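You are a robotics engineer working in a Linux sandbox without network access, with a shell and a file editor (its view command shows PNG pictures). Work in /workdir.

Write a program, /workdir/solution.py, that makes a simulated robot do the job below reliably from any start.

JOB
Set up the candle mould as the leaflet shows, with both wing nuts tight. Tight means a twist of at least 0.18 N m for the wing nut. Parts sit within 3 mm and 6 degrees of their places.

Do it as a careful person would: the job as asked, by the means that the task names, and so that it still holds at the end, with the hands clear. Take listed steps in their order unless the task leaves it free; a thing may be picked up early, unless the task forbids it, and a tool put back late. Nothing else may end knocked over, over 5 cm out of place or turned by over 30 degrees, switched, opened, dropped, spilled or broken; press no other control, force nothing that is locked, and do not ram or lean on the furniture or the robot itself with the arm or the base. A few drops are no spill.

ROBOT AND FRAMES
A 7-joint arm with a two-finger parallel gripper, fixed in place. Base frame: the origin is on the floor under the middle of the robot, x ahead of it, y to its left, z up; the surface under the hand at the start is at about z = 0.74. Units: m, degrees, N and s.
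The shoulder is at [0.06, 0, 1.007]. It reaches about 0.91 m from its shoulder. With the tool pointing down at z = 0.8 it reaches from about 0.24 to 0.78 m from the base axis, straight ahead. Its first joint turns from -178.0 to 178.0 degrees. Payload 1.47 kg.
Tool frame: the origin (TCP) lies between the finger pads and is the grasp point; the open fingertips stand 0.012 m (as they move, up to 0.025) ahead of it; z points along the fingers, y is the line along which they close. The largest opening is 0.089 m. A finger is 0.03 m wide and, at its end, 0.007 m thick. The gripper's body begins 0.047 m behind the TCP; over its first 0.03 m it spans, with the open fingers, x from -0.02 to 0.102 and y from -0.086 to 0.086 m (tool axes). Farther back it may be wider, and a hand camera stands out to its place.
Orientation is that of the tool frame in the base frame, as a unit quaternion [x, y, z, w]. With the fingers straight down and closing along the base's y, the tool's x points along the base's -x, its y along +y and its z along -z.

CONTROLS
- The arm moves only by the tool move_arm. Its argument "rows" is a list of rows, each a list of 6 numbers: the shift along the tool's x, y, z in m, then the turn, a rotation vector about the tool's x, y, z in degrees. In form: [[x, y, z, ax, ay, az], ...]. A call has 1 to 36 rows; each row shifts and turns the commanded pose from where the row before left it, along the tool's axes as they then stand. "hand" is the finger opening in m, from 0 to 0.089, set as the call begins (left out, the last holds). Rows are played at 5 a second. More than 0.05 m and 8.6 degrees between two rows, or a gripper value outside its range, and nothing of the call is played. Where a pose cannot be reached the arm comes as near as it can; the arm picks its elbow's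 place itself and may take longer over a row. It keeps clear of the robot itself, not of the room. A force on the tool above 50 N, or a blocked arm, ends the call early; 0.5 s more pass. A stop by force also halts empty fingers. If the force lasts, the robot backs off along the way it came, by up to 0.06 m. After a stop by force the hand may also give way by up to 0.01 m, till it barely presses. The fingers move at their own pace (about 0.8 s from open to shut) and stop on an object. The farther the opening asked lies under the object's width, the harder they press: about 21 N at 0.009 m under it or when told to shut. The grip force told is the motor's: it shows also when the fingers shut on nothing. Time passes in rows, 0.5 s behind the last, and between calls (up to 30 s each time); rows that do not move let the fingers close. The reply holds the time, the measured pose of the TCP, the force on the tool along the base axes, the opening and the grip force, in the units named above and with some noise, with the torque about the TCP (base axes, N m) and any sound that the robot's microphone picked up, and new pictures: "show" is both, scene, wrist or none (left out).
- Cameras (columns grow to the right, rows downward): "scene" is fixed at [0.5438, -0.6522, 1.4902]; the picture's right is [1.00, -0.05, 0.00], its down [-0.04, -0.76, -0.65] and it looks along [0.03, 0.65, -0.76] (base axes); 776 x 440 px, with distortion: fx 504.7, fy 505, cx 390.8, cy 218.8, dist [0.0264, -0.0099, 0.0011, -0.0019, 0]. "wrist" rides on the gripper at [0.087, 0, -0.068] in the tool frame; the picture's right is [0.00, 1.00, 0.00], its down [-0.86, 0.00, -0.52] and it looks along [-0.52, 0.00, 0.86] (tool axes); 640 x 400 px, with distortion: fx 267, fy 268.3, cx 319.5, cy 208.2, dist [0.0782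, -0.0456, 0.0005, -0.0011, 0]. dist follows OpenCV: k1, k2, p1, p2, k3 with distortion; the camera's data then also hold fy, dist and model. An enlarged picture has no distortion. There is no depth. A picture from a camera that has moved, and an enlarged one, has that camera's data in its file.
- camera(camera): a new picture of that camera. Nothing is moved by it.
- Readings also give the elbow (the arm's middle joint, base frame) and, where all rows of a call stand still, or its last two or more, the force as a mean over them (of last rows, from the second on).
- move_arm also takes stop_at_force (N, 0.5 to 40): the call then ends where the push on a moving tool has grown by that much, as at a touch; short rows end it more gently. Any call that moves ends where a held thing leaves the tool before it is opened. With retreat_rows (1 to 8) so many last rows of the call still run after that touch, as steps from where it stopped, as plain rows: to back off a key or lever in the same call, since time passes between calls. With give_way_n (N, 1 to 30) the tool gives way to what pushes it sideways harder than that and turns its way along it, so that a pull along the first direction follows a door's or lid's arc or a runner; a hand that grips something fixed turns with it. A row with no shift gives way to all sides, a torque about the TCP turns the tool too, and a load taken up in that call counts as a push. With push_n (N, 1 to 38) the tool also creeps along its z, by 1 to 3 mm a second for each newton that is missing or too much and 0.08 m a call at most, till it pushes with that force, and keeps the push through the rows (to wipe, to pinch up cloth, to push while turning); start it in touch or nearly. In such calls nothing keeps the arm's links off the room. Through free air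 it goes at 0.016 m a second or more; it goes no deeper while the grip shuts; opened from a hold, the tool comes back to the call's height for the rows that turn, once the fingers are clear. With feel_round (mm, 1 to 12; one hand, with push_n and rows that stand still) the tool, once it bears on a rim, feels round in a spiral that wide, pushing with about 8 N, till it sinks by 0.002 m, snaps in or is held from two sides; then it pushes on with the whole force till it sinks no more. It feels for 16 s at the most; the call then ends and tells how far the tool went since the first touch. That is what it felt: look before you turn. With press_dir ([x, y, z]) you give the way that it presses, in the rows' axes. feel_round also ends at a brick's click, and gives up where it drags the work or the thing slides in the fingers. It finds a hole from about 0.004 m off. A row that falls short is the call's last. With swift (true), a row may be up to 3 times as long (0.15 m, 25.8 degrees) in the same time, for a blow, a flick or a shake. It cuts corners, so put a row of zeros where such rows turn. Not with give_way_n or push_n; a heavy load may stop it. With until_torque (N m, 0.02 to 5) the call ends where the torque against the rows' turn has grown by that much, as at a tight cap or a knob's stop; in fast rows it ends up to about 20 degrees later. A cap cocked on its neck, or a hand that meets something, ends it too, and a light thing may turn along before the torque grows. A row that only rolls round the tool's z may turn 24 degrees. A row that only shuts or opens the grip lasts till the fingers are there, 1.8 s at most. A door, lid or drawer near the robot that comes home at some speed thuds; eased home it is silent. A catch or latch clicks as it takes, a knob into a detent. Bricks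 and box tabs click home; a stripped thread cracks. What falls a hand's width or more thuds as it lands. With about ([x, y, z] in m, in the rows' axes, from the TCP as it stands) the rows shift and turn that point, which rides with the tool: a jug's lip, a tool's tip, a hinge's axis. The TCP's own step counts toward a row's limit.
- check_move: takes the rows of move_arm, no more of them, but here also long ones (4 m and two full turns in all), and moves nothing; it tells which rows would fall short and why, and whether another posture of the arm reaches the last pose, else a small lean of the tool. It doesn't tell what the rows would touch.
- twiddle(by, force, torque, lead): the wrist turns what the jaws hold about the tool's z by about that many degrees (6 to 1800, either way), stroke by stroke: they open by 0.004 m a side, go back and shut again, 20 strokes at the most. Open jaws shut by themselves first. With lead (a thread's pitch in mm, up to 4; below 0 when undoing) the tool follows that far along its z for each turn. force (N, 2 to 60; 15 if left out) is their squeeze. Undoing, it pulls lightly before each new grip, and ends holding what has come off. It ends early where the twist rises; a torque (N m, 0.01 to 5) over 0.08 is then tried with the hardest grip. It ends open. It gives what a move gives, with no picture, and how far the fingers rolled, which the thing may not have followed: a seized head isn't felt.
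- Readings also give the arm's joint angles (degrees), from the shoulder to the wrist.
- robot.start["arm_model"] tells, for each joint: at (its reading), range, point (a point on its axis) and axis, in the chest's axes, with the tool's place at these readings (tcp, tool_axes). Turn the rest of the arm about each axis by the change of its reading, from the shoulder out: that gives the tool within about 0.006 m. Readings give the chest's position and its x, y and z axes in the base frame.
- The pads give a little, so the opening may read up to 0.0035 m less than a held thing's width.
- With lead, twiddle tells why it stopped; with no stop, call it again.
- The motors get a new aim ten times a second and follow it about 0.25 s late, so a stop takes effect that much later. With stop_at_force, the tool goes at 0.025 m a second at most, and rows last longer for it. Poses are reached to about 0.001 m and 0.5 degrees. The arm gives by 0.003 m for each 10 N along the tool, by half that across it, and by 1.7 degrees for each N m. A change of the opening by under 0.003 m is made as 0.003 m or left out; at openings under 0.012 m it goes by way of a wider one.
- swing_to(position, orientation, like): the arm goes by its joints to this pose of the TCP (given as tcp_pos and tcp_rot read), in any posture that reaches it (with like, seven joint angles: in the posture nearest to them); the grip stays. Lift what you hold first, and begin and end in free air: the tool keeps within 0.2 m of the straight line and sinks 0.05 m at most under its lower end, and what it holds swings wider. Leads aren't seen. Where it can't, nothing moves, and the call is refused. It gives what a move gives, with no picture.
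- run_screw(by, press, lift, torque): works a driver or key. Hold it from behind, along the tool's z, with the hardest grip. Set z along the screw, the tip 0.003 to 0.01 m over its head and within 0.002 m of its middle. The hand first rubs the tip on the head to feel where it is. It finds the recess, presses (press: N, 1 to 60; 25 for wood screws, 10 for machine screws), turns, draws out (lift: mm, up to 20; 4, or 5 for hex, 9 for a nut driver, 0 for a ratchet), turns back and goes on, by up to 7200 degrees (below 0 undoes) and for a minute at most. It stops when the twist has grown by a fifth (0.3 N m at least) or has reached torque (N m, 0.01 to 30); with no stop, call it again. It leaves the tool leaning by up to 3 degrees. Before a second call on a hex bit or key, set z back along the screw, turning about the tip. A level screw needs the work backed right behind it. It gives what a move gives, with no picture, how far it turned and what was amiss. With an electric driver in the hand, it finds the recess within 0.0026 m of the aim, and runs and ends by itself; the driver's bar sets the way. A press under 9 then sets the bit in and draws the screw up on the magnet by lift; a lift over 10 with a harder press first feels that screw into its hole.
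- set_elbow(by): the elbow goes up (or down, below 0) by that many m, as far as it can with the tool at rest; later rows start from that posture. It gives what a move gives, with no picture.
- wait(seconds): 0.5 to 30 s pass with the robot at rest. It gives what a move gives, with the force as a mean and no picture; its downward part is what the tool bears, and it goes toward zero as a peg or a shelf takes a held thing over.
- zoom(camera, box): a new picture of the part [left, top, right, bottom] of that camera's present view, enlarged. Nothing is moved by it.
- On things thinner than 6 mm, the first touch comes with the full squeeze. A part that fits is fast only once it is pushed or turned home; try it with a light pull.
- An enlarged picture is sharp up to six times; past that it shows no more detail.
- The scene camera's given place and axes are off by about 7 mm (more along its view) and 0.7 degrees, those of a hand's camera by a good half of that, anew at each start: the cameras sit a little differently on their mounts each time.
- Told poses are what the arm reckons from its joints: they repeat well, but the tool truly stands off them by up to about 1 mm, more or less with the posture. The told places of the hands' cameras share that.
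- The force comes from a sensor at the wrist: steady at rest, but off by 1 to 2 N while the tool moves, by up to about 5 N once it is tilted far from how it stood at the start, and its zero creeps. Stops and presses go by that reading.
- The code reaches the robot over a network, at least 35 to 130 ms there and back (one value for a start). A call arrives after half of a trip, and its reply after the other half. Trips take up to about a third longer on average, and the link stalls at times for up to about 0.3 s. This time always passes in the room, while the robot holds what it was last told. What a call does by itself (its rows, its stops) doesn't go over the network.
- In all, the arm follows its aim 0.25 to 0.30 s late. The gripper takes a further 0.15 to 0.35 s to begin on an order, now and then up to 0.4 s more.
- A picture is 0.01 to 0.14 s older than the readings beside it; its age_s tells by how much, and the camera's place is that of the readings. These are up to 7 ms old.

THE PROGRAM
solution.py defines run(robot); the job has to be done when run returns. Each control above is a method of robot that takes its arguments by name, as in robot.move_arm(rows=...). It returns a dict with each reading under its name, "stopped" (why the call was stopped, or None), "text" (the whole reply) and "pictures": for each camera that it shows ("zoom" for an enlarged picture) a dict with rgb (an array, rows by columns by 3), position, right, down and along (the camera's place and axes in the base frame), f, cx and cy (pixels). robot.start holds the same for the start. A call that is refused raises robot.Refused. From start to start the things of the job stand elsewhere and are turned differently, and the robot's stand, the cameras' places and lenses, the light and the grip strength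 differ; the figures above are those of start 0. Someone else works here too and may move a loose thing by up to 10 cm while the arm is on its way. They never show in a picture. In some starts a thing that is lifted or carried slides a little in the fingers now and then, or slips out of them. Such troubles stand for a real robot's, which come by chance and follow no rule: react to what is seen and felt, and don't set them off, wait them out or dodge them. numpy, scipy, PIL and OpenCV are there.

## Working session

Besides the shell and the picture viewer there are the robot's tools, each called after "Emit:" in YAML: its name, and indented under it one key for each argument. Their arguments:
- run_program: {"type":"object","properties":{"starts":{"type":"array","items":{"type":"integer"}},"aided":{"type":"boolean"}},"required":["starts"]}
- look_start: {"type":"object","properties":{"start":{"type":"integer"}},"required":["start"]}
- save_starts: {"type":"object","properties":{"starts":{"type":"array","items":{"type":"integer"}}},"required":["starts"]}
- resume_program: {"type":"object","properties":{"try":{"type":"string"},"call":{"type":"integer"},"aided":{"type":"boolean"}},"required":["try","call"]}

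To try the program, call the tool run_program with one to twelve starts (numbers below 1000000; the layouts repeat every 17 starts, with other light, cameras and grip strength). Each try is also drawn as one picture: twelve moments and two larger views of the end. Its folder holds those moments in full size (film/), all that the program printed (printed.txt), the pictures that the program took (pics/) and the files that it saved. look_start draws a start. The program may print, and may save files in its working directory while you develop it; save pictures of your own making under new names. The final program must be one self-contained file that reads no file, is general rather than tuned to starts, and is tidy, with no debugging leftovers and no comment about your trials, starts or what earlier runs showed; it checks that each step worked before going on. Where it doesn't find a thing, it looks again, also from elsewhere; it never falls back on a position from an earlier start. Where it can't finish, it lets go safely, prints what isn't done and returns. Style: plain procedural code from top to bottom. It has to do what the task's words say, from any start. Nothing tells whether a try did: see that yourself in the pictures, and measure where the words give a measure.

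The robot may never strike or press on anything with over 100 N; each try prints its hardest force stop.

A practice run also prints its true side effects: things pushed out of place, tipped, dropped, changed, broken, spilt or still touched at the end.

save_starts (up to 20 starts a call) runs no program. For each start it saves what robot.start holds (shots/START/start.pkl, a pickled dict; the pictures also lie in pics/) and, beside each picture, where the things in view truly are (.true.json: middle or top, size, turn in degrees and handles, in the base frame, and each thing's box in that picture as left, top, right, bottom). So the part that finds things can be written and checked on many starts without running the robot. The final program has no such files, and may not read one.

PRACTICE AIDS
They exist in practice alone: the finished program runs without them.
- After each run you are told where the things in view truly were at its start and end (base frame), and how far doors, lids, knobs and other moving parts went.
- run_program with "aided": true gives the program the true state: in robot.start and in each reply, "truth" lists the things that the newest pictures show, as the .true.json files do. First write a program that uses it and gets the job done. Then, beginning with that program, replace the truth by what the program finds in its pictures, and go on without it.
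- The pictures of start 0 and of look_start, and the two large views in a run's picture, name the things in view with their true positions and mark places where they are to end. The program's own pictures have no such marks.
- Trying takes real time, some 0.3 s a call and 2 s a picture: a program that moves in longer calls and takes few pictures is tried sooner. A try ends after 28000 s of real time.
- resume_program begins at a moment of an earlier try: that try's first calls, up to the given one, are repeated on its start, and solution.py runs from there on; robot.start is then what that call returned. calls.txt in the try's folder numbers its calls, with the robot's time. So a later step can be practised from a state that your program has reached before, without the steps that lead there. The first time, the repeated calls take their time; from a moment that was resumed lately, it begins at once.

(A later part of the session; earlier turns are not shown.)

Emit:
run_program:
  starts: [170,171,172,173,174,175,176,177]
  aided: true

```text
start 170: the program ran to its end; ended at 1280 s after 543 calls; force stops 0; side effects: none; picture: runs/032_start170/film.png
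truly, at the start (base frame, m): round seal middle [0.644, -0.338, 0.752], turned -49.0 degrees; round mould tube middle [0.863, 0.264, 0.78], turned -135.0 degrees; wick pin middle [0.536, 0.219, 0.797], turned 85.0 degrees; square seal middle [0.481, -0.086, 0.752], turned -27.0 degrees; square mould tube middle [0.6, 0.434, 0.78], turned 152.0 degrees; wick pin middle [0.531, 0.169, 0.797], turned 85.0 degrees; six-sided seal middle [0.705, -0.207, 0.752], turned 88.0 degrees; six-sided mould tube middle [0.673, 0.188, 0.78], turned 22.0 degrees; wick pin middle [0.527, 0.12, 0.797], turned 85.0 degrees; wick bridge middle [0.812, 0.023, 0.747], turned -100.0 degrees; wing nut middle [0.551, -0.304, 0.748], turned 125.0 degrees; wing nut middle [0.514, -0.195, 0.748], turned 124.0 degrees; pin block middle [0.531, 0.169, 0.748], turned -95.0 degrees; mould base middle [0.655, 0.0, 0.81], turned -90.0 degrees
truly, at the end (base frame, m): round seal middle [0.655, 0.068, 0.767], turned 40.0 degrees; round mould tube middle [0.655, 0.069, 0.811], turned -24.0 degrees; wick pin middle [0.655, -0.068, 0.821], turned -30.0 degrees; square seal middle [0.655, 0.0, 0.767], turned -90.0 degrees; square mould tube middle [0.655, 0.0, 0.811], turned -180.0 degrees; wick pin middle [0.655, 0.0, 0.821], turned 31.0 degrees; six-sided seal middle [0.655, -0.068, 0.767], turned -90.0 degrees; six-sided mould tube middle [0.655, -0.068, 0.811], turned -90.0 degrees; wick pin middle [0.655, 0.068, 0.821], turned 120.0 degrees; wick bridge middle [0.655, 0.0, 0.858], turned -90.0 degrees; wing nut middle [0.655, 0.119, 0.881], turned 165.0 degrees; wing nut middle [0.655, -0.119, 0.881], turned 166.0 degrees; mould base middle [0.655, 0.0, 0.81], turned -90.0 degrees; pin block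 middle [0.531, 0.169, 0.748], turned -95.0 degrees
trying again: the six-sided tube slipped out of the fingers
trying again: the round tube slipped out of the fingers
trying again: row 1 steps farther than a row can; nothing moved
trying again: the bridge slipped out of the fingers
trying again: the first nut slipped out of the fingers
trying again: the second nut slipped out of the fingers
the mould is set up and both nuts are tight
calls 543 pics 169 cpu 353 time 1280.1 [] [2, 2]

start 171: the program ran to its end; ended at 1150 s after 553 calls; force stops 0; side effects: none; picture: runs/032_start171/film.png
truly, at the start (base frame, m): round seal middle [0.603, -0.346, 0.752], turned 78.0 degrees; round mould tube middle [0.768, 0.309, 0.78], turned 49.0 degrees; wick pin middle [0.465, 0.279, 0.797], turned 101.0 degrees; square seal middle [0.705, -0.014, 0.752], turned -145.0 degrees; square mould tube middle [0.655, 0.232, 0.78], turned -143.0 degrees; wick pin middle [0.474, 0.23, 0.797], turned 101.0 degrees; six-sided seal middle [0.68, -0.21, 0.752], turned 33.0 degrees; six-sided mould tube middle [0.429, 0.028, 0.78], turned -117.0 degrees; wick pin middle [0.484, 0.181, 0.797], turned 101.0 degrees; wick bridge middle [0.784, -0.008, 0.747], turned 96.0 degrees; wing nut middle [0.476, -0.126, 0.748], turned -33.0 degrees; wing nut middle [0.631, -0.483, 0.748], turned 148.0 degrees; mould base middle [0.605, 0.0, 0.81], turned -90.0 degrees
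truly, at the end (base frame, m): round seal middle [0.605, 0.068, 0.767], turned 173.0 degrees; round mould tube middle [0.606, 0.069, 0.811], turned -28.0 degrees; wick pin middle [0.605, -0.068, 0.821], turned -32.0 degrees; square seal middle [0.605, 0.0, 0.767], turned 90.0 degrees; square mould tube middle [0.605, 0.001, 0.811], turned 180.0 degrees; wick pin middle [0.605, 0.0, 0.821], turned 30.0 degrees; six-sided seal middle [0.605, -0.068, 0.767], turned -150.0 degrees; six-sided mould tube middle [0.606, -0.068, 0.811], turned -150.0 degrees; wick pin middle [0.605, 0.068, 0.821], turned 150.0 degrees; wick bridge middle [0.606, 0.0, 0.858], turned 90.0 degrees; wing nut middle [0.605, 0.119, 0.881], turned -1.0 degrees; wing nut middle [0.605, -0.119, 0.881], turned -164.0 degrees; mould base middle [0.605, 0.0, 0.81], turned -90.0 degrees; pin block middle [0.474, 0.23, 0.748], turned -79.0 degrees
trying again: the six-sided tube slipped out of the fingers
trying again: the six-sided tube slipped out of the fingers
trying again: the square tube slipped out of the fingers
trying again: the round tube slipped out of the fingers
trying again: the bridge slipped out of the fingers
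the mould is set up and both nuts are tight
calls 553 pics 165 cpu 199 time 1149.8 [] [2, 2]

start 172: the program ran to its end; ended at 1065 s after 512 calls; force stops 0; side effects: none; picture: runs/032_start172/film.png
truly, at the start (base frame, m): round seal middle [0.66, -0.233, 0.752], turned -150.0 degrees; round mould tube middle [0.825, 0.422, 0.78], turned 16.0 degrees; wick pin middle [0.539, 0.357, 0.797], turned 68.0 degrees; square seal middle [0.456, -0.044, 0.752], turned 117.0 degrees; square mould tube middle [0.626, 0.333, 0.78], turned -46.0 degrees; wick pin middle [0.52, 0.311, 0.797], turned 68.0 degrees; six-sided seal middle [0.749, -0.189, 0.752], turned 31.0 degrees; six-sided mould tube middle [0.686, 0.5, 0.78], turned -7.0 degrees; wick pin middle [0.501, 0.265, 0.797], turned 68.0 degrees; wick bridge middle [0.725, -0.001, 0.747], turned 102.0 degrees; wing nut middle [0.593, -0.313, 0.748], turned 15.0 degrees; wing nut middle [0.556, -0.122, 0.748], turned -150.0 degrees
truly, at the end (base frame, m): round seal middle [0.605, 0.119, 0.767], turned 99.0 degrees; round mould tube middle [0.605, 0.119, 0.811], turned 124.0 degrees; wick pin middle [0.605, -0.018, 0.821], turned 90.0 degrees; square seal middle [0.605, 0.051, 0.767], turned 90.0 degrees; square mould tube middle [0.606, 0.051, 0.811], turned 0.0 degrees; wick pin middle [0.605, 0.051, 0.821], turned 30.0 degrees; six-sided seal middle [0.605, -0.018, 0.767], turned 30.0 degrees; six-sided mould tube middle [0.605, -0.018, 0.811], turned 90.0 degrees; wick pin middle [0.606, 0.119, 0.821], turned 101.0 degrees; wick bridge middle [0.605, 0.051, 0.858], turned -90.0 degrees; wing nut middle [0.605, 0.169, 0.881], turned 14.0 degrees; wing nut middle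 [0.605, -0.069, 0.881], turned 164.0 degrees; mould base middle [0.605, 0.05, 0.81], turned -90.0 degrees; pin block middle [0.52, 0.311, 0.748], turned -112.0 degrees
trying again: the six-sided tube slipped out of the fingers
trying again: the round tube slipped out of the fingers
trying again: the bridge slipped out of the fingers
trying again: the bridge slipped out of the fingers
trying again: the second nut slipped out of the fingers
the mould is set up and both nuts are tight
calls 512 pics 158 cpu 185 time 1064.7 [] [2, 2]

start 173: the program ran to its end; ended at 583 s after 284 calls; force stops 0; side effects: none; picture: runs/032_start173/film.png
truly, at the start (base frame, m): round seal middle [0.733, -0.488, 0.752], turned 70.0 degrees; round mould tube middle [0.759, 0.243, 0.78], turned 103.0 degrees; wick pin middle [0.678, 0.237, 0.797], turned 88.0 degrees; square seal middle [0.717, -0.268, 0.752], turned 108.0 degrees; square mould tube middle [0.626, 0.312, 0.78], turned -147.0 degrees; wick pin middle [0.677, 0.187, 0.797], turned 88.0 degrees; six-sided seal middle [0.586, -0.301, 0.752], turned -52.0 degrees; six-sided mould tube middle [0.382, 0.113, 0.78], turned 99.0 degrees; wick pin middle [0.675, 0.137, 0.797], turned 88.0 degrees; wick bridge middle [0.529, 0.017, 0.747], turned -89.0 degrees; wing nut middle [0.776, -0.065, 0.748], turned -71.0 degrees; wing nut middle [0.521, -0.388, 0.748], turned 79.0 degrees; pin block middle [0.677, 0.187, 0.748], turned -92.0 degrees; mould base middle [0.605, -0.05, 0.81], turned -90.0 degrees
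truly, at the end (base frame, m): round seal middle [0.605, 0.019, 0.768], turned -75.0 degrees; round mould tube middle [0.759, 0.243, 0.78], turned 103.0 degrees; wick pin middle [0.606, -0.118, 0.821], turned -30.0 degrees; square seal middle [0.605, -0.05, 0.767], turned 90.0 degrees; square mould tube middle [0.626, 0.312, 0.78], turned -147.0 degrees; wick pin middle [0.605, -0.05, 0.821], turned 30.0 degrees; six-sided seal middle [0.605, -0.118, 0.767], turned 90.0 degrees; six-sided mould tube middle [0.382, 0.113, 0.78], turned 99.0 degrees; wick pin middle [0.601, 0.02, 0.782], turned 141.0 degrees; wick bridge middle [0.529, 0.017, 0.747], turned -89.0 degrees; wing nut middle [0.776, -0.065, 0.748], turned -71.0 degrees; wing nut middle [0.521, -0.388, 0.748], turned 79.0 degrees; mould base middle [0.605, -0.05, 0.81], turned -90.0 degrees; pin block middle [0.677, 0.187, 0.748], turned -92.0 degrees
trying again: the round pin slipped out of the fingers
giving up: the round pin lies where the hand cannot take it
not in place: round pin, round tube, square tube, six-sided tube, bridge, first nut, second nut - not tight: first nut, second nut
calls 284 pics 105 cpu 102 time 583.0 ['round pin', 'round tube', 'square tube', 'six-sided tube', 'bridge', 'first nut', 'second nut'] [0, 0]

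start 174: the program ran to its end; ended at 1593 s after 708 calls; force stops 0; side effects: none; picture: runs/032_start174/film.png
truly, at the start (base frame, m): round seal middle [0.44, -0.236, 0.752], turned -113.0 degrees; round mould tube middle [0.532, 0.248, 0.78], turned 70.0 degrees; wick pin middle [0.611, 0.335, 0.797], turned 119.0 degrees; square seal middle [0.533, -0.359, 0.752], turned -99.0 degrees; square mould tube middle [0.405, 0.252, 0.78], turned 11.0 degrees; wick pin middle [0.636, 0.292, 0.797], turned 119.0 degrees; six-sided seal middle [0.755, -0.416, 0.752], turned 28.0 degrees; six-sided mould tube middle [0.748, 0.174, 0.78], turned -177.0 degrees; wick pin middle [0.661, 0.248, 0.797], turned 119.0 degrees; wick bridge middle [0.746, -0.169, 0.747], turned -100.0 degrees; wing nut middle [0.751, 0.071, 0.748], turned -175.0 degrees; wing nut middle [0.669, -0.229, 0.748], turned -115.0 degrees
truly, at the end (base frame, m): round seal middle [0.606, 0.118, 0.767], turned 24.0 degrees; round mould tube middle [0.606, 0.119, 0.811], turned 116.0 degrees; wick pin middle [0.605, -0.018, 0.821], turned 145.0 degrees; square seal middle [0.605, 0.05, 0.767], turned -90.0 degrees; square mould tube middle [0.606, 0.05, 0.811], turned 90.0 degrees; wick pin middle [0.605, 0.05, 0.821], turned 150.0 degrees; six-sided seal middle [0.605, -0.018, 0.767], turned 150.0 degrees; six-sided mould tube middle [0.605, -0.018, 0.811], turned 90.0 degrees; wick pin middle [0.606, 0.119, 0.821], turned -146.0 degrees; wick bridge middle [0.605, 0.05, 0.858], turned 90.0 degrees; wing nut middle [0.605, -0.069, 0.881], turned -179.0 degrees; wing nut middle [0.605, 0.169, 0.881], turned -165.0 degrees; mould base middle [0.605, 0.05, 0.81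], turned -90.0 degrees; pin block middle [0.636, 0.292, 0.748], turned -61.0 degrees
trying again: the six-sided seal slipped out of the fingers
trying again: the six-sided seal slipped out of the fingers
trying again: the six-sided pin slipped out of the fingers
trying again: the arm was stopped on its way: out of reach, approached as far as the arm can
trying again: the square tube slipped out of the fingers
trying again: the arm was stopped on its way: out of reach, approached as far as the arm can
trying again: the bridge slipped out of the fingers
trying again: the bridge slipped out of the fingers
trying again: the arm was stopped on its way: out of reach, approached as far as the arm can
trying again: the first nut slipped out of the fingers
the mould is set up and both nuts are tight
calls 708 pics 229 cpu 305 time 1593.2 [] [2, 2]

start 175: the program ran to its end; ended at 2921 s after 847 calls; force stops 0; side effects: none; picture: runs/032_start175/film.png
truly, at the start (base frame, m): round seal middle [0.692, -0.303, 0.752], turned 72.0 degrees; round mould tube middle [0.755, 0.113, 0.78], turned 118.0 degrees; wick pin middle [0.454, 0.257, 0.797], turned 114.0 degrees; square seal middle [0.592, -0.465, 0.752], turned -159.0 degrees; square mould tube middle [0.736, 0.263, 0.78], turned -39.0 degrees; wick pin middle [0.474, 0.211, 0.797], turned 114.0 degrees; six-sided seal middle [0.499, -0.134, 0.752], turned 174.0 degrees; six-sided mould tube middle [0.709, -0.138, 0.78], turned 70.0 degrees; wick pin middle [0.494, 0.165, 0.797], turned 114.0 degrees; wick bridge middle [0.807, -0.174, 0.747], turned -87.0 degrees; wing nut middle [0.492, -0.276, 0.748], turned 138.0 degrees; wing nut middle [0.621, -0.248, 0.748], turned -152.0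 degrees; pin block middle [0.474, 0.211, 0.748], turned -66.0 degrees; mould base middle [0.605, -0.05, 0.81], turned -90.0 degrees
truly, at the end (base frame, m): round seal middle [0.605, 0.018, 0.768], turned 142.0 degrees; round mould tube middle [0.755, 0.113, 0.78], turned 118.0 degrees; wick pin middle [0.454, 0.257, 0.797], turned 114.0 degrees; square seal middle [0.605, -0.049, 0.767], turned 90.0 degrees; square mould tube middle [0.736, 0.263, 0.78], turned -39.0 degrees; wick pin middle [0.605, -0.049, 0.821], turned 31.0 degrees; six-sided seal middle [0.605, -0.118, 0.768], turned 30.0 degrees; six-sided mould tube middle [0.709, -0.138, 0.78], turned 70.0 degrees; wick pin middle [0.494, 0.165, 0.797], turned 114.0 degrees; wick bridge middle [0.807, -0.174, 0.747], turned -87.0 degrees; wing nut middle [0.492, -0.276, 0.748], turned 138.0 degrees; wing nut middle [0.621, -0.248, 0.748], turned -152.0 degrees; mould base middle [0.605, -0.05, 0.81], turned -90.0 degrees; pin block middle [0.474, 0.211, 0.748], turned -66.0 degrees
trying again: the square pin does not sit right
trying again: the square seal does not sit right
trying again: the arm was stopped on its way: out of reach, approached as far as the arm can
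trying again: the arm was stopped on its way: out of reach, approached as far as the arm can
trying again: the arm was stopped on its way: out of reach, approached as far as the arm can
trying again: the arm was stopped on its way: out of reach, approached as far as the arm can
trying again: the arm was stopped on its way: out of reach, approached as far as the arm can
trying again: the arm was stopped on its way: out of reach, approached as far as the arm can
trying again: the arm was stopped on its way: out of reach, approached as far as the arm can
giving up: the square seal was not found
not in place: square seal, round pin, square pin, six-sided pin, round tube, square tube, six-sided tube, bridge, first nut, second nut - not tight: first nut, second nut
calls 847 pics 340 cpu 1365 time 2921.2 ['round pin', 'round tube', 'square seal', 'square pin', 'square tube', 'six-sided pin', 'six-sided tube', 'bridge', 'first nut', 'second nut'] [0, 0]

start 176: the program ran to its end; ended at 1569 s after 738 calls; force stops 0; side effects: none; picture: runs/032_start176/film.png
truly, at the start (base frame, m): round seal middle [0.553, -0.018, 0.752], turned -138.0 degrees; round mould tube middle [0.664, 0.526, 0.78], turned -20.0 degrees; wick pin middle [0.473, 0.473, 0.797], turned 127.0 degrees; square seal middle [0.727, 0.063, 0.752], turned 97.0 degrees; square mould tube middle [0.437, 0.561, 0.78], turned -54.0 degrees; wick pin middle [0.503, 0.432, 0.797], turned 127.0 degrees; six-sided seal middle [0.863, -0.015, 0.752], turned 176.0 degrees; six-sided mould tube middle [0.69, 0.305, 0.78], turned -83.0 degrees; wick pin middle [0.533, 0.392, 0.797], turned 127.0 degrees; wick bridge middle [0.485, 0.194, 0.747], turned 106.0 degrees; wing nut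 middle [0.753, -0.107, 0.748], turned -136.0 degrees; wing nut middle [0.487, -0.186, 0.748], turned -175.0 degrees
truly, at the end (base frame, m): round seal middle [0.605, 0.268, 0.767], turned -60.0 degrees; round mould tube middle [0.606, 0.268, 0.811], turned 28.0 degrees; wick pin middle [0.606, 0.132, 0.821], turned 90.0 degrees; square seal middle [0.605, 0.2, 0.767], turned -180.0 degrees; square mould tube middle [0.605, 0.2, 0.811], turned -90.0 degrees; wick pin middle [0.605, 0.2, 0.821], turned 1.0 degrees; six-sided seal middle [0.605, 0.132, 0.767], turned 30.0 degrees; six-sided mould tube middle [0.605, 0.132, 0.811], turned 150.0 degrees; wick pin middle [0.606, 0.268, 0.821], turned 144.0 degrees; wick bridge middle [0.605, 0.2, 0.858], turned -90.0 degrees; wing nut middle [0.605, 0.081, 0.881], turned -164.0 degrees; wing nut middle [0.605, 0.319, 0.881], turned 30.0 degrees; mould base middle [0.605, 0.2, 0.81], turned -90.0 degrees
trying again: the six-sided seal slipped out of the fingers
trying again: the square pin slipped out of the fingers
trying again: the square tube slipped out of the fingers
trying again: the six-sided tube slipped out of the fingers
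trying again: the six-sided tube slipped out of the fingers
trying again: the six-sided tube slipped out of the fingers
trying again: the six-sided tube slipped out of the fingers
trying again: the bridge slipped out of the fingers
trying again: the bridge slipped out of the fingers
trying again: the arm was stopped on its way: out of reach, approached as far as the arm can
the mould is set up and both nuts are tight
calls 738 pics 225 cpu 255 time 1568.7 [] [2, 2]

start 177: the program ran to its end; ended at 951 s after 488 calls; force stops 0; side effects: none; picture: runs/032_start177/film.png
truly, at the start (base frame, m): round seal middle [0.758, -0.444, 0.752], turned -170.0 degrees; round mould tube middle [0.9, 0.179, 0.78], turned 52.0 degrees; wick pin middle [0.575, 0.083, 0.797], turned 79.0 degrees; square seal middle [0.711, -0.293, 0.752], turned -1.0 degrees; square mould tube middle [0.669, 0.145, 0.78], turned 100.0 degrees; wick pin middle [0.566, 0.034, 0.797], turned 79.0 degrees; six-sided seal middle [0.41, -0.445, 0.752], turned 10.0 degrees; six-sided mould tube middle [0.591, 0.255, 0.78], turned 127.0 degrees; wick pin middle [0.557, -0.016, 0.797], turned 79.0 degrees; wick bridge middle [0.759, 0.065, 0.747], turned 99.0 degrees; wing nut middle [0.722, -0.163, 0.748], turned -8.0 degrees; wing nut middle [0.497, -0.156, 0.748], turned -23.0 degrees; mould base middle [0.605, -0.2, 0.81], turned -90.0 degrees
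truly, at the end (base frame, m): round seal middle [0.605, -0.132, 0.767], turned -145.0 degrees; round mould tube middle [0.606, -0.132, 0.811], turned -99.0 degrees; wick pin middle [0.606, -0.268, 0.821], turned -30.0 degrees; square mould tube middle [0.606, -0.2, 0.811], turned 0.0 degrees; wick pin middle [0.606, -0.2, 0.821], turned 15.0 degrees; six-sided seal middle [0.606, -0.268, 0.767], turned 150.0 degrees; six-sided mould tube middle [0.606, -0.268, 0.811], turned -90.0 degrees; wick pin middle [0.605, -0.132, 0.821], turned -66.0 degrees; wick bridge middle [0.606, -0.199, 0.858], turned -90.0 degrees; wing nut middle [0.605, -0.319, 0.881], turned 166.0 degrees; wing nut middle [0.605, -0.081, 0.881], turned -16.0 degrees; pin block middle [0.566, 0.034, 0.748], turned -101.0 degrees; mould base middle [0.605, -0.2, 0.81], turned -90.0 degrees
trying again: the round pin slipped out of the fingers
trying again: the six-sided tube slipped out of the fingers
trying again: the round tube slipped out of the fingers
trying again: the bridge slipped out of the fingers
the mould is set up and both nuts are tight
calls 488 pics 144 cpu 158 time 951.2 [] [2, 2]
```

```bash
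cd /workdir && ls runs | tail -20 && cat lg.sh && wc -l src/*.py && sh lg.sh 032_start175 | head -120
```

```text
029_start159
029_start160
029_start161
030_start161
031_start162
031_start163
031_start164
031_start165
031_start166
031_start167
031_start168
031_start169
032_start170
032_start171
032_start172
032_start173
032_start174
032_start175
032_start176
032_start177
grep -E "^ *[0-9]+ +[0-9.]+ " runs/$1/log.txt | grep "${2:-> pick\|PRINT\|!!\|> seek\|inspect\|hints\|TORT\|> put_aside\|> set_down\|unwind}" | sed "s/'skew': 0.0, //; s/'width': //; s/the commanded pose.*//; s/ d\[.*->/ ->/" | cut -c1-${3:-170}
  218 src/a_models.py
  281 src/b_vision.py
  243 src/c_motion.py
  216 src/d_plan.py
  225 src/e_seek.py
  480 src/f_task.py
 1663 total
  25   39.9  > seek first nut [pic1 pic2 pic3 pic4]
  25   39.9    < hints [pic1 pic2 pic3 pic4] first nut arr = [[ 494.  -280.   740.1] [ 624.  -246.   740.1] [ 480.  -250.   740.1]] 
  29   59.5    < inspect first nut [ 494.  -280.   740.1] = True pic14 share 0.72 -> T[ 485.2 -282.7  750.5] tilt89.5 yaw139.6 TRUE [ 492. -276.  748.] [ 621. -248.  748.
  29   59.5  > seek second nut [pic1 pic2 pic3 pic4]
  29   59.5    < hints [pic1 pic2 pic3 pic4] second nut arr = [[ 624.  -246.   740.1] [742.  616.  740.1] [554.  614.  740.1]] 
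  36   91.0    < inspect second nut [ 624.  -246.   740.1] = True pic17 share 0.60 -> T[ 623.2 -255.2  748. ] tilt89.7 yaw-151.6 TRUE [ 492. -276.  748.] [ 621. -248.  74
  36   91.0  > pick round seal {0.046, 'cost': 0.531, 'total': 4.587}final>seat
  62  143.2  > pick square seal {0.046, 'cost': 0.561, 'total': 4.425}final>seat
  65  151.4    > seek square seal
  73  163.1      < hints [pic25 pic26 pic27 pic28] square seal arr = [[ 550.2 -430.9  746.6] [ 561.7 -408.2  740.1] [ 541.7 -454.2  740.1] [ 525.7 -420.2  740.1]] 
  77  200.6      < inspect square seal [ 550.2 -430.9  746.6] = True pic30 share 0.65 -> T[ 550.3 -431.1  757.7] tilt176.8 yaw-70.6 TRUE [605.  18. 768.] [ 551. -433.  75
  77  200.6  > pick square seal {0.048, 'cost': 3.647, 'total': 3.678}spare
  83  219.2  > set_down T[ 468.5 -452.7  766.4] tilt176.8 yaw-148.6
  87  229.1    > seek square seal
  96  247.3      < hints [pic32 pic33 pic34 pic35] square seal arr = [[ 467.5 -453.6  745.9] [ 472.2 -429.3  740.1] [ 462.2 -479.3  740.1] [ 492.2 -461.3  740.1]] 
 100  285.0      < inspect square seal [ 467.5 -453.6  745.9] = True pic37 share 0.71 -> T[ 467.3 -453.1  740.9] tilt0.4 yaw31.6 TRUE [605.  18. 768.] [ 468. -456.  753.]
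 100  285.0  > pick square seal {0.046, 'cost': 0.519, 'total': 4.383}final>seat
 124  325.1  > pick six-sided seal {0.046, 'cost': 1.196, 'total': 4.807}final>seat
 135  345.8    > seek base
 144  372.1      < hints [pic47 pic48 pic49 pic50] base arr = [[602.6 -48.9 811.2] [630.7 -27.2 740.1] [632.7 -83.2 740.1] [576.7 -85.2 740.1]] 
 148  381.3      < inspect base [602.6 -48.9 811.2] = True pic52 share 0.76 -> T[601.7 -48.  741.1] tilt0.2 yaw-89.7 TRUE [605. -50. 810.]
 162  403.7  > pick square pin {0.005, 'cost': 0.016, 'total': 0.016}final>seat
 181  434.8  PRINT trying again: the square pin does not sit right
 187  448.9  PRINT trying again: the square seal does not sit right
 200  473.9  > pick square seal {0.042, 'cost': 7.897, 'total': 8.233}spare
 206  482.8    !! stopped in row 2: the held thing left the tool; 
 209  489.4  > pick square seal {0.046, 'cost': 9.331, 'total': 10.118}move
 217  502.2    > seek square seal
 225  523.8      < hints [pic72 pic73 pic74 pic75] square seal arr = [[ 630.5 -105.3  745.1] [599.2 -48.8 768.8] [ 670.8 -166.4  740.1] [ 670.8 -104.4  740.1]] 
 232  574.0      < inspect square seal [ 630.5 -105.3  745.1] = False pic78 share 0.13 d[0.5 1.3 2.6] r[ 2.7 -1.7 -1.6] T[ 618.4 -105.5  787.2] tilt132.3 yaw93.0 TRUE [60
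 238  597.1      < inspect square seal [599.2 -48.8 768.8] = False pic81 share 0.18 d[-2.4  3.   6.2] r[ 8.  15.8 -0.7] T[602.9 -51.4 782.7] tilt152.2 yaw-1.6 TRUE [605. 
 240  604.5      !! None ['out of reach, approached as far as the arm can: row 1']
 241  605.8      !! None ['out of reach, approached as far as the arm can: row 10 (row 10: the arm is stretched; short by 0.009 m and 2.0 degrees)']
 241  608.7      > unwind
 242  608.7        !! None ['out of reach, approached as far as the arm can: row 1 (row 1: the arm is stretched; short by 0.008 m and 3.0 degrees)']
 243  615.0  PRINT trying again: the arm was stopped on its way: out of reach, approached as far as the arm can
 243  615.0    > seek square seal
 251  634.5      < hints [pic82 pic83 pic84 pic85] square seal arr = [[606.5 -54.3 758. ] [635.2 -48.9 754.9] [ 670.8 -170.4  740.1] [ 670.8 -104.4  740.1]] 
 257  679.4      < inspect square seal [606.5 -54.3 758. ] = False pic88 share 0.13 d[-0.3 -0.9 -2. ] r[10.8  4.3  1.1] T[601.7 -47.4 786.2] tilt146.2 yaw-4.3 TRUE [605. 
 259  686.9      !! None ['out of reach, approached as far as the arm can: row 1']
 263  692.3      !! None ['out of reach, approached as far as the arm can: row 1']
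 264  693.2      !! None ['out of reach, approached as far as the arm can: row 6 (row 6: joint 6, 7 at its end (1 is at the shoulder); short by 0.007 m and 5.0 degrees)']
 264  695.8      > unwind
 265  695.8        !! None ['out of reach, approached as far as the arm can: row 6 (row 6: joint 6 at its end (1 is at the shoulder); short by 0.009 m and 3.0 degrees)']
 266  703.9  PRINT trying again: the arm was stopped on its way: out of reach, approached as far as the arm can
 266  703.9    > seek square seal
 274  723.5      < hints [pic90 pic91 pic92 pic93] square seal arr = [[ 630.5 -113.3  743.5] [611.8 -53.  751. ] [ 668.8 -170.4  740.1] [ 668.8 -108.4  740.1]] 
 278  762.8      < inspect square seal [ 630.5 -113.3  743.5] = False pic95 share 0.30 d[-0.6  1.1 -3.2] r[0.3 2.3 1. ] T[ 605.8 -102.7  778. ] tilt135.2 yaw95.3 TRUE [60
 284  786.7      < inspect square seal [611.8 -53.  751. ] = False pic98 share 0.18 d[ 2.2  2.6 -4.9] r[ 6.5 -3.8  0.5] T[602.4 -47.7 763.9] tilt96.5 yaw0.3 TRUE [605.  1
 286  794.8      !! None ['out of reach, approached as far as the arm can: row 1']
 287  796.1      !! None ['out of reach, approached as far as the arm can: row 10 (row 10: the arm is stretched; short by 0.009 m and 2.0 degrees)']
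 287  798.8      > unwind
 288  798.8        !! None ['out of reach, approached as far as the arm can: row 1 (row 1: the arm is stretched; short by 0.009 m and 3.0 degrees)']
 289  805.8  PRINT trying again: the arm was stopped on its way: out of reach, approached as far as the arm can
 289  805.8    > seek square seal
 297  825.4      < hints [pic99 pic100 pic101 pic102] square seal arr = [[636.2 -49.8 755.1] [ 627.7 -163.5  746.1] [ 670.8 -174.4  740.1] [ 670.8 -102.4  740.1]] 
 301  862.5      < inspect square seal [636.2 -49.8 755.1] = False pic104 share 0.13 d[-0.2  2.1 -5.4] r[-2.6 -2.6  2.1] T[666.  -36.4 732.4] tilt77.9 yaw-82.8 TRUE [605.
 311  903.9      < inspect square seal [ 627.7 -163.5  746.1] = False pic108 share 0.11 d[-1.1  1.5 -2.1] r[ 4.9  4.5 -5.2] T[ 626.3 -168.1  745.1] tilt126.5 yaw10.9 TRUE
 315  919.5      < inspect square seal [ 670.8 -174.4  740.1] = False pic110 share 0.11 d[-2.4  1.1  4.3] r[-2.7  0.7  1.8] T[ 682.9 -181.2  757.6] tilt134.7 yaw-98.5 TRU
 319  935.2      < inspect square seal [ 670.8 -102.4  740.1] = False pic112 share 0.11 d[-1.7  1.   0. ] r[ 2.   4.3 -1. ] T[635.2 -81.7 779.6] tilt79.0 yaw117.3 TRUE [6
 333  962.0      < hints [pic113 pic114 pic115 pic116] square seal arr = [[609.  688.7 752.6] [457.4 688.5 752.6] [480.  602.  740.1] [804.  616.  740.1]] 
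 341  982.9      < inspect square seal [609.  688.7 752.6] = False pic122 share 0.17 d[-0.3  0.9 -1.1] r[ 1.1 -1.6  0. ] T[620.8 711.9 790.5] tilt136.7 yaw-65.9 TRUE [605
 349 1009.4      < inspect square seal [457.4 688.5 752.6] = False pic125 share 0.22 d[ 2.6 -1.1 -2.2] r[11.2 -2.3  7.9] T[473.3 708.6 754.6] tilt135.0 yaw-3.8 TRUE [605.
 357 1037.4      < inspect square seal [480.  602.  740.1] = False pic128 share 0.20 d[-0.1 -0.8 -0.3] r[-9.2 -1.3 -2.9] T[479.3 573.8 763.4] tilt144.2 yaw-179.9 TRUE [60
 366 1068.1      < inspect square seal [804.  616.  740.1] = False pic132 share 0.12 d[-0.1  0.5  0.2] r[ 2.4 -0.6 -1.5] T[818.6 642.8 765.8] tilt76.6 yaw56.4 TRUE [605. 
 375 1099.4      < hints [pic133 pic134 pic135 pic136] square seal arr = [[602.8 -51.2 767.6] [ 666.8 -120.4  740.1] [ 666.8 -174.4  740.1] [670.8 -90.4 740.1]] 
 385 1161.3      < inspect square seal [602.8 -51.2 767.6] = False pic140 share 0.16 d[-0.3 -2.5 -2.1] r[13.6  8.2  3. ] T[600.5 -42.  787.2] tilt147.4 yaw4.9 TRUE [605. 
 389 1178.8      < inspect square seal [ 666.8 -120.4  740.1] = False pic142 share 0.25 d[-1.4  0.3 -1.7] r[  9.6 -15.9 -14. ] T[ 679.9 -119.1  748.1] tilt151.0 yaw-89.7 
 395 1199.8      < inspect square seal [ 666.8 -174.4  740.1] = False pic144 share 0.19 d[-0.9 -0.7  2.3] r[ 0.2 -2.3  0.4] T[ 672.1 -153.2  743.2] tilt92.3 yaw-92.0 TRUE
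 399 1216.3      < inspect square seal [670.8 -90.4 740.1] = False pic146 share 0.12 d[-3.6  0.7 -3.2] r[-1.   4.4 -1. ] T[633.3 -71.3 769.4] tilt79.5 yaw106.5 TRUE [605.
 407 1243.0      < hints [pic147 pic148 pic149 pic150] square seal arr = [[602.8 -47.7 770.8] [608.  -54.3 750.4] [ 664.8 -182.4  740.1] [ 668.8 -152.4  740.1]] 
 411 1280.6      < inspect square seal [602.8 -47.7 770.8] = False pic152 share 0.13 d[ -0.9  -0.9 -12. ] r[ 8.5  8.9 -4.5] T[599.6 -48.2 784. ] tilt146.4 yaw6.3 TRUE [60
 417 1304.1      < inspect square seal [608.  -54.3 750.4] = False pic155 share 0.25 d[ 0.1 -3.4  0.3] r[-9.1  7.9  1.8] T[605.  -45.8 762.5] tilt160.7 yaw90.0 TRUE [605.
 419 1311.9      !! None ['out of reach, approached as far as the arm can: row 1']
 420 1313.4      !! None ['out of reach, approached as far as the arm can: row 7 (row 7: the arm is stretched; short by 0.022 m and 4.0 degrees)']
 420 1315.8      > unwind
 421 1315.8        !! None ['out of reach, approached as far as the arm can: row 1 (row 1: joint 6 at its end (1 is at the shoulder); short by 0.009 m and 0.0 degrees)']
 422 1321.4  PRINT trying again: the arm was stopped on its way: out of reach, approached as far as the arm can
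 422 1321.4    > seek square seal
 430 1341.0      < hints [pic156 pic157 pic158 pic159] square seal arr = [[ 629.8 -105.7  747.2] [606.1 -51.4 767.6] [ 670.8 -164.4  740.1] [ 666.8 -118.4  740.1]] 
 434 1378.0      < inspect square seal [ 629.8 -105.7  747.2] = False pic161 share 0.11 d[-2.8 -0.1 -1.3] r[-0.1  4.4 -1.2] T[ 629.  -100.2  739.6] tilt94.4 yaw85.8 TRUE 
 438 1391.2      < inspect square seal [606.1 -51.4 767.6] = False pic163 share 0.17 d[-1.5  4.  -6.5] r[ 9.3  1.2 -3. ] T[601.  -79.7 767.3] tilt65.9 yaw173.7 TRUE [605.
 444 1408.8      < inspect square seal [ 670.8 -164.4  740.1] = False pic165 share 0.18 d[-3.6  2.9 -5.3] r[ 0.5  6.5 -0.8] T[ 633.2 -151.9  742.9] tilt81.4 yaw105.0 TRUE
 448 1424.3      < inspect square seal [ 666.8 -118.4  740.1] = False pic167 share 0.13 d[-1.5  1.7 -6.4] r[-3.6 -2.1  2.3] T[678.  -96.5 737.8] tilt107.4 yaw-94.7 TRUE [
 462 1451.3      < hints [pic168 pic169 pic170 pic171] square seal arr = [[450.4 645.5 763.1] [547.7 646.  763.1] [772.  608.  740.1] [340.  604.  740.1]] 
 470 1474.6      < inspect square seal [450.4 645.5 763.1] = False pic177 share 0.22 d[-1.1  1.9  3.2] r[2.3 1.6 0.2] T[437.7 644.9 768.7] tilt92.3 yaw0.2 TRUE [605.  18.
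 478 1498.5      < inspect square seal [547.7 646.  763.1] = False pic180 share 0.17 d[1.  0.  0.8] r[ 5.3 -3.2  4.5] T[540.5 669.  752.4] tilt87.2 yaw104.3 TRUE [605.  1
 488 1527.3      < inspect square seal [772.  608.  740.1] = False pic184 share 0.20 d[ 0.5 -0.5  0.6] r[-1.3 -0.8 -0.2] T[743.3 622.  765.9] tilt89.2 yaw89.8 TRUE [605. 
 498 1565.1      < inspect square seal [340.  604.  740.1] = False pic188 share 0.20 d[ 0.5  0.6 -1.2] r[4.2 5.  2.6] T[352.1 602.  753.5] tilt101.1 yaw170.2 TRUE [605.  
 506 1594.2      < hints [pic189 pic190 pic191 pic192] square seal arr = [[ 630.6 -163.6  735.6] [602.9 -49.7 767.6] [ 670.8 -162.4  740.1] [ 638.8 -188.4  740.1]] 
 512 1635.2      < inspect square seal [ 630.6 -163.6  735.6] = False pic194 share 0.14 d[-1.   1.9 -5.8] r[3.1 1.5 1.8] T[ 623.4 -150.9  763.3] tilt76.4 yaw107.2 TRUE [6
 520 1668.3      < inspect square seal [602.9 -49.7 767.6] = False pic198 share 0.19 d[-1.8  2.2  7.4] r[-8.8  9.5 -2.3] T[601.9 -47.4 768.8] tilt145.8 yaw90.4 TRUE [605.
 524 1686.0      < inspect square seal [ 670.8 -162.4  740.1] = False pic200 share 0.10 d[-1.3  1.4  2.3] r[-1.2 -5.8  2.8] T[ 676.5 -174.2  752.1] tilt140.8 yaw-109.2 TR
 528 1701.3      < inspect square seal [ 638.8 -188.4  740.1] = False pic202 share 0.13 d[-0.5  3.6 -2.9] r[ 2.8 -0.4  0. ] T[ 616.9 -206.6  738.3] tilt72.2 yaw-167.2 TRU
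 536 1727.1      < hints [pic203 pic204 pic205 pic206] square seal arr = [[602.7 -47.8 770.9] [608.2 -54.9 749.5] [ 668.8 -160.4  740.1] [ 668.8 -110.4  740.1]] 
 540 1764.6      < inspect square seal [602.7 -47.8 770.9] = False pic208 share 0.26 d[-0.2  2.   5.2] r[-1.3  7.7  0.2] T[594.3 -31.4 760.3] tilt127.8 yaw91.2 TRUE [605.
 546 1787.2      < inspect square seal [608.2 -54.9 749.5] = False pic211 share 0.22 d[-1.5  0.1  3.6] r[ 9.4 13.4 -0.1] T[603.4 -47.9 765.8] tilt165.9 yaw3.7 TRUE [605. 
 548 1795.0      !! None ['out of reach, approached as far as the arm can: row 1']
 549 1796.4      !! None ['out of reach, approached as far as the arm can: row 6 (row 6: the arm is stretched; short by 0.019 m and 4.0 degrees)']
 549 1798.4      > unwind
 550 1798.4        !! None ['out of reach, approached as far as the arm can: row 1 (row 1: the arm is stretched; short by 0.016 m and 0.0 degrees)']
 551 1804.7  PRINT trying again: the arm was stopped on its way: out of reach, approached as far as the arm can
 551 1804.7    > seek square seal
 559 1824.3      < hints [pic212 pic213 pic214 pic215] square seal arr = [[629.1 -98.9 748. ] [599.2 -48.9 769. ] [ 672.8 -174.4  740.1] [ 668.8 -112.4  740.1]] 
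 563 1859.0      < inspect square seal [629.1 -98.9 748. ] = False pic217 share 0.23 d[-1.4  0.9  5.2] r[ 1.  -4.8 -4.3] T[619.5 -85.9 755. ] tilt130.2 yaw90.1 TRUE [605.
 569 1880.0      < inspect square seal [599.2 -48.9 769. ] = False pic220 share 0.20 d[-2.1 -3.4  3.9] r[-5.   0.6  3.7] T[627.5 -50.8 742.1] tilt45.0 yaw-92.3 TRUE [605.
 571 1887.6      !! None ['out of reach, approached as far as the arm can: row 1']
 572 1888.7      !! None ['out of reach, approached as far as the arm can: row 7 (row 7: the arm is stretched; short by 0.026 m and 5.0 degrees)']
 572 1890.9      > unwind
 573 1890.9        !! None ['out of reach, approached as far as the arm can: row 2 (row 2: joint 6 at its end (1 is at the shoulder); short by 0.025 m and 1.0 degrees)']
 574 1898.3  PRINT trying again: the arm was stopped on its way: out of reach, approached as far as the arm can
 574 1898.3    > seek square seal
 582 1917.9      < hints [pic221 pic222 pic223 pic224] square seal arr = [[ 630.8 -116.8  742.2] [ 626.7 -163.   749.1] [ 668.8 -186.4  740.1] [ 670.8 -108.4  740.1]] 
 586 1954.8      < inspect square seal [ 630.8 -116.8  742.2] = False pic226 share 0.10 d[-0.4  0.4  0.9] r[ 1.3 -4.7  2.6] T[ 664.  -108.5  745.6] tilt79.6 yaw-84.5 TRUE
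 592 1981.0      < inspect square seal [ 626.7 -163.   749.1] = False pic229 share 0.13 d[-2.2  3.8 -6.3] r[8.5 4.1 2.4] T[ 612.9 -161.7  734.7] tilt98.6 yaw-10.4 TRUE [6
 598 1997.2      < inspect square seal [ 668.8 -186.4  740.1] = False pic231 share 0.16 d[-2.9  1.8 -1.7] r[-0.8  6.9 -2.8] T[ 631.9 -164.6  746.5] tilt82.0 yaw98.9 TRUE 
 602 2012.5      < inspect square seal [ 670.8 -108.4  740.1] = False pic233 share 0.17 d[ -3.4   1.5 -12.9] r[ -0.3 -13.3  -1.7] T[ 679.6 -109.9  754.3] tilt146.8 yaw-16
 617 2039.4      < hints [pic234 pic235 pic236 pic237] square seal arr = [[654.7 702.3 763.1] [435.1 656.9 752.6] [738.  606.  740.1] [554.  620.  740.1]] 
 625 2059.2      < inspect square seal [654.7 702.3 763.1] = False pic243 share 0.28 d[ 2.2  0.8 -5.6] r[ 1.9  5.8 -1.7] T[671.2 690.  747.6] tilt159.2 yaw-88.9 TRUE [605
 633 2083.1      < inspect square seal [435.1 656.9 752.6] = False pic246 share 0.15 d[ 0.8 -0.5 -3.6] r[-1.8 -1.3 -0.2] T[438.5 646.9 737.4] tilt91.3 yaw-89.5 TRUE [605.
```

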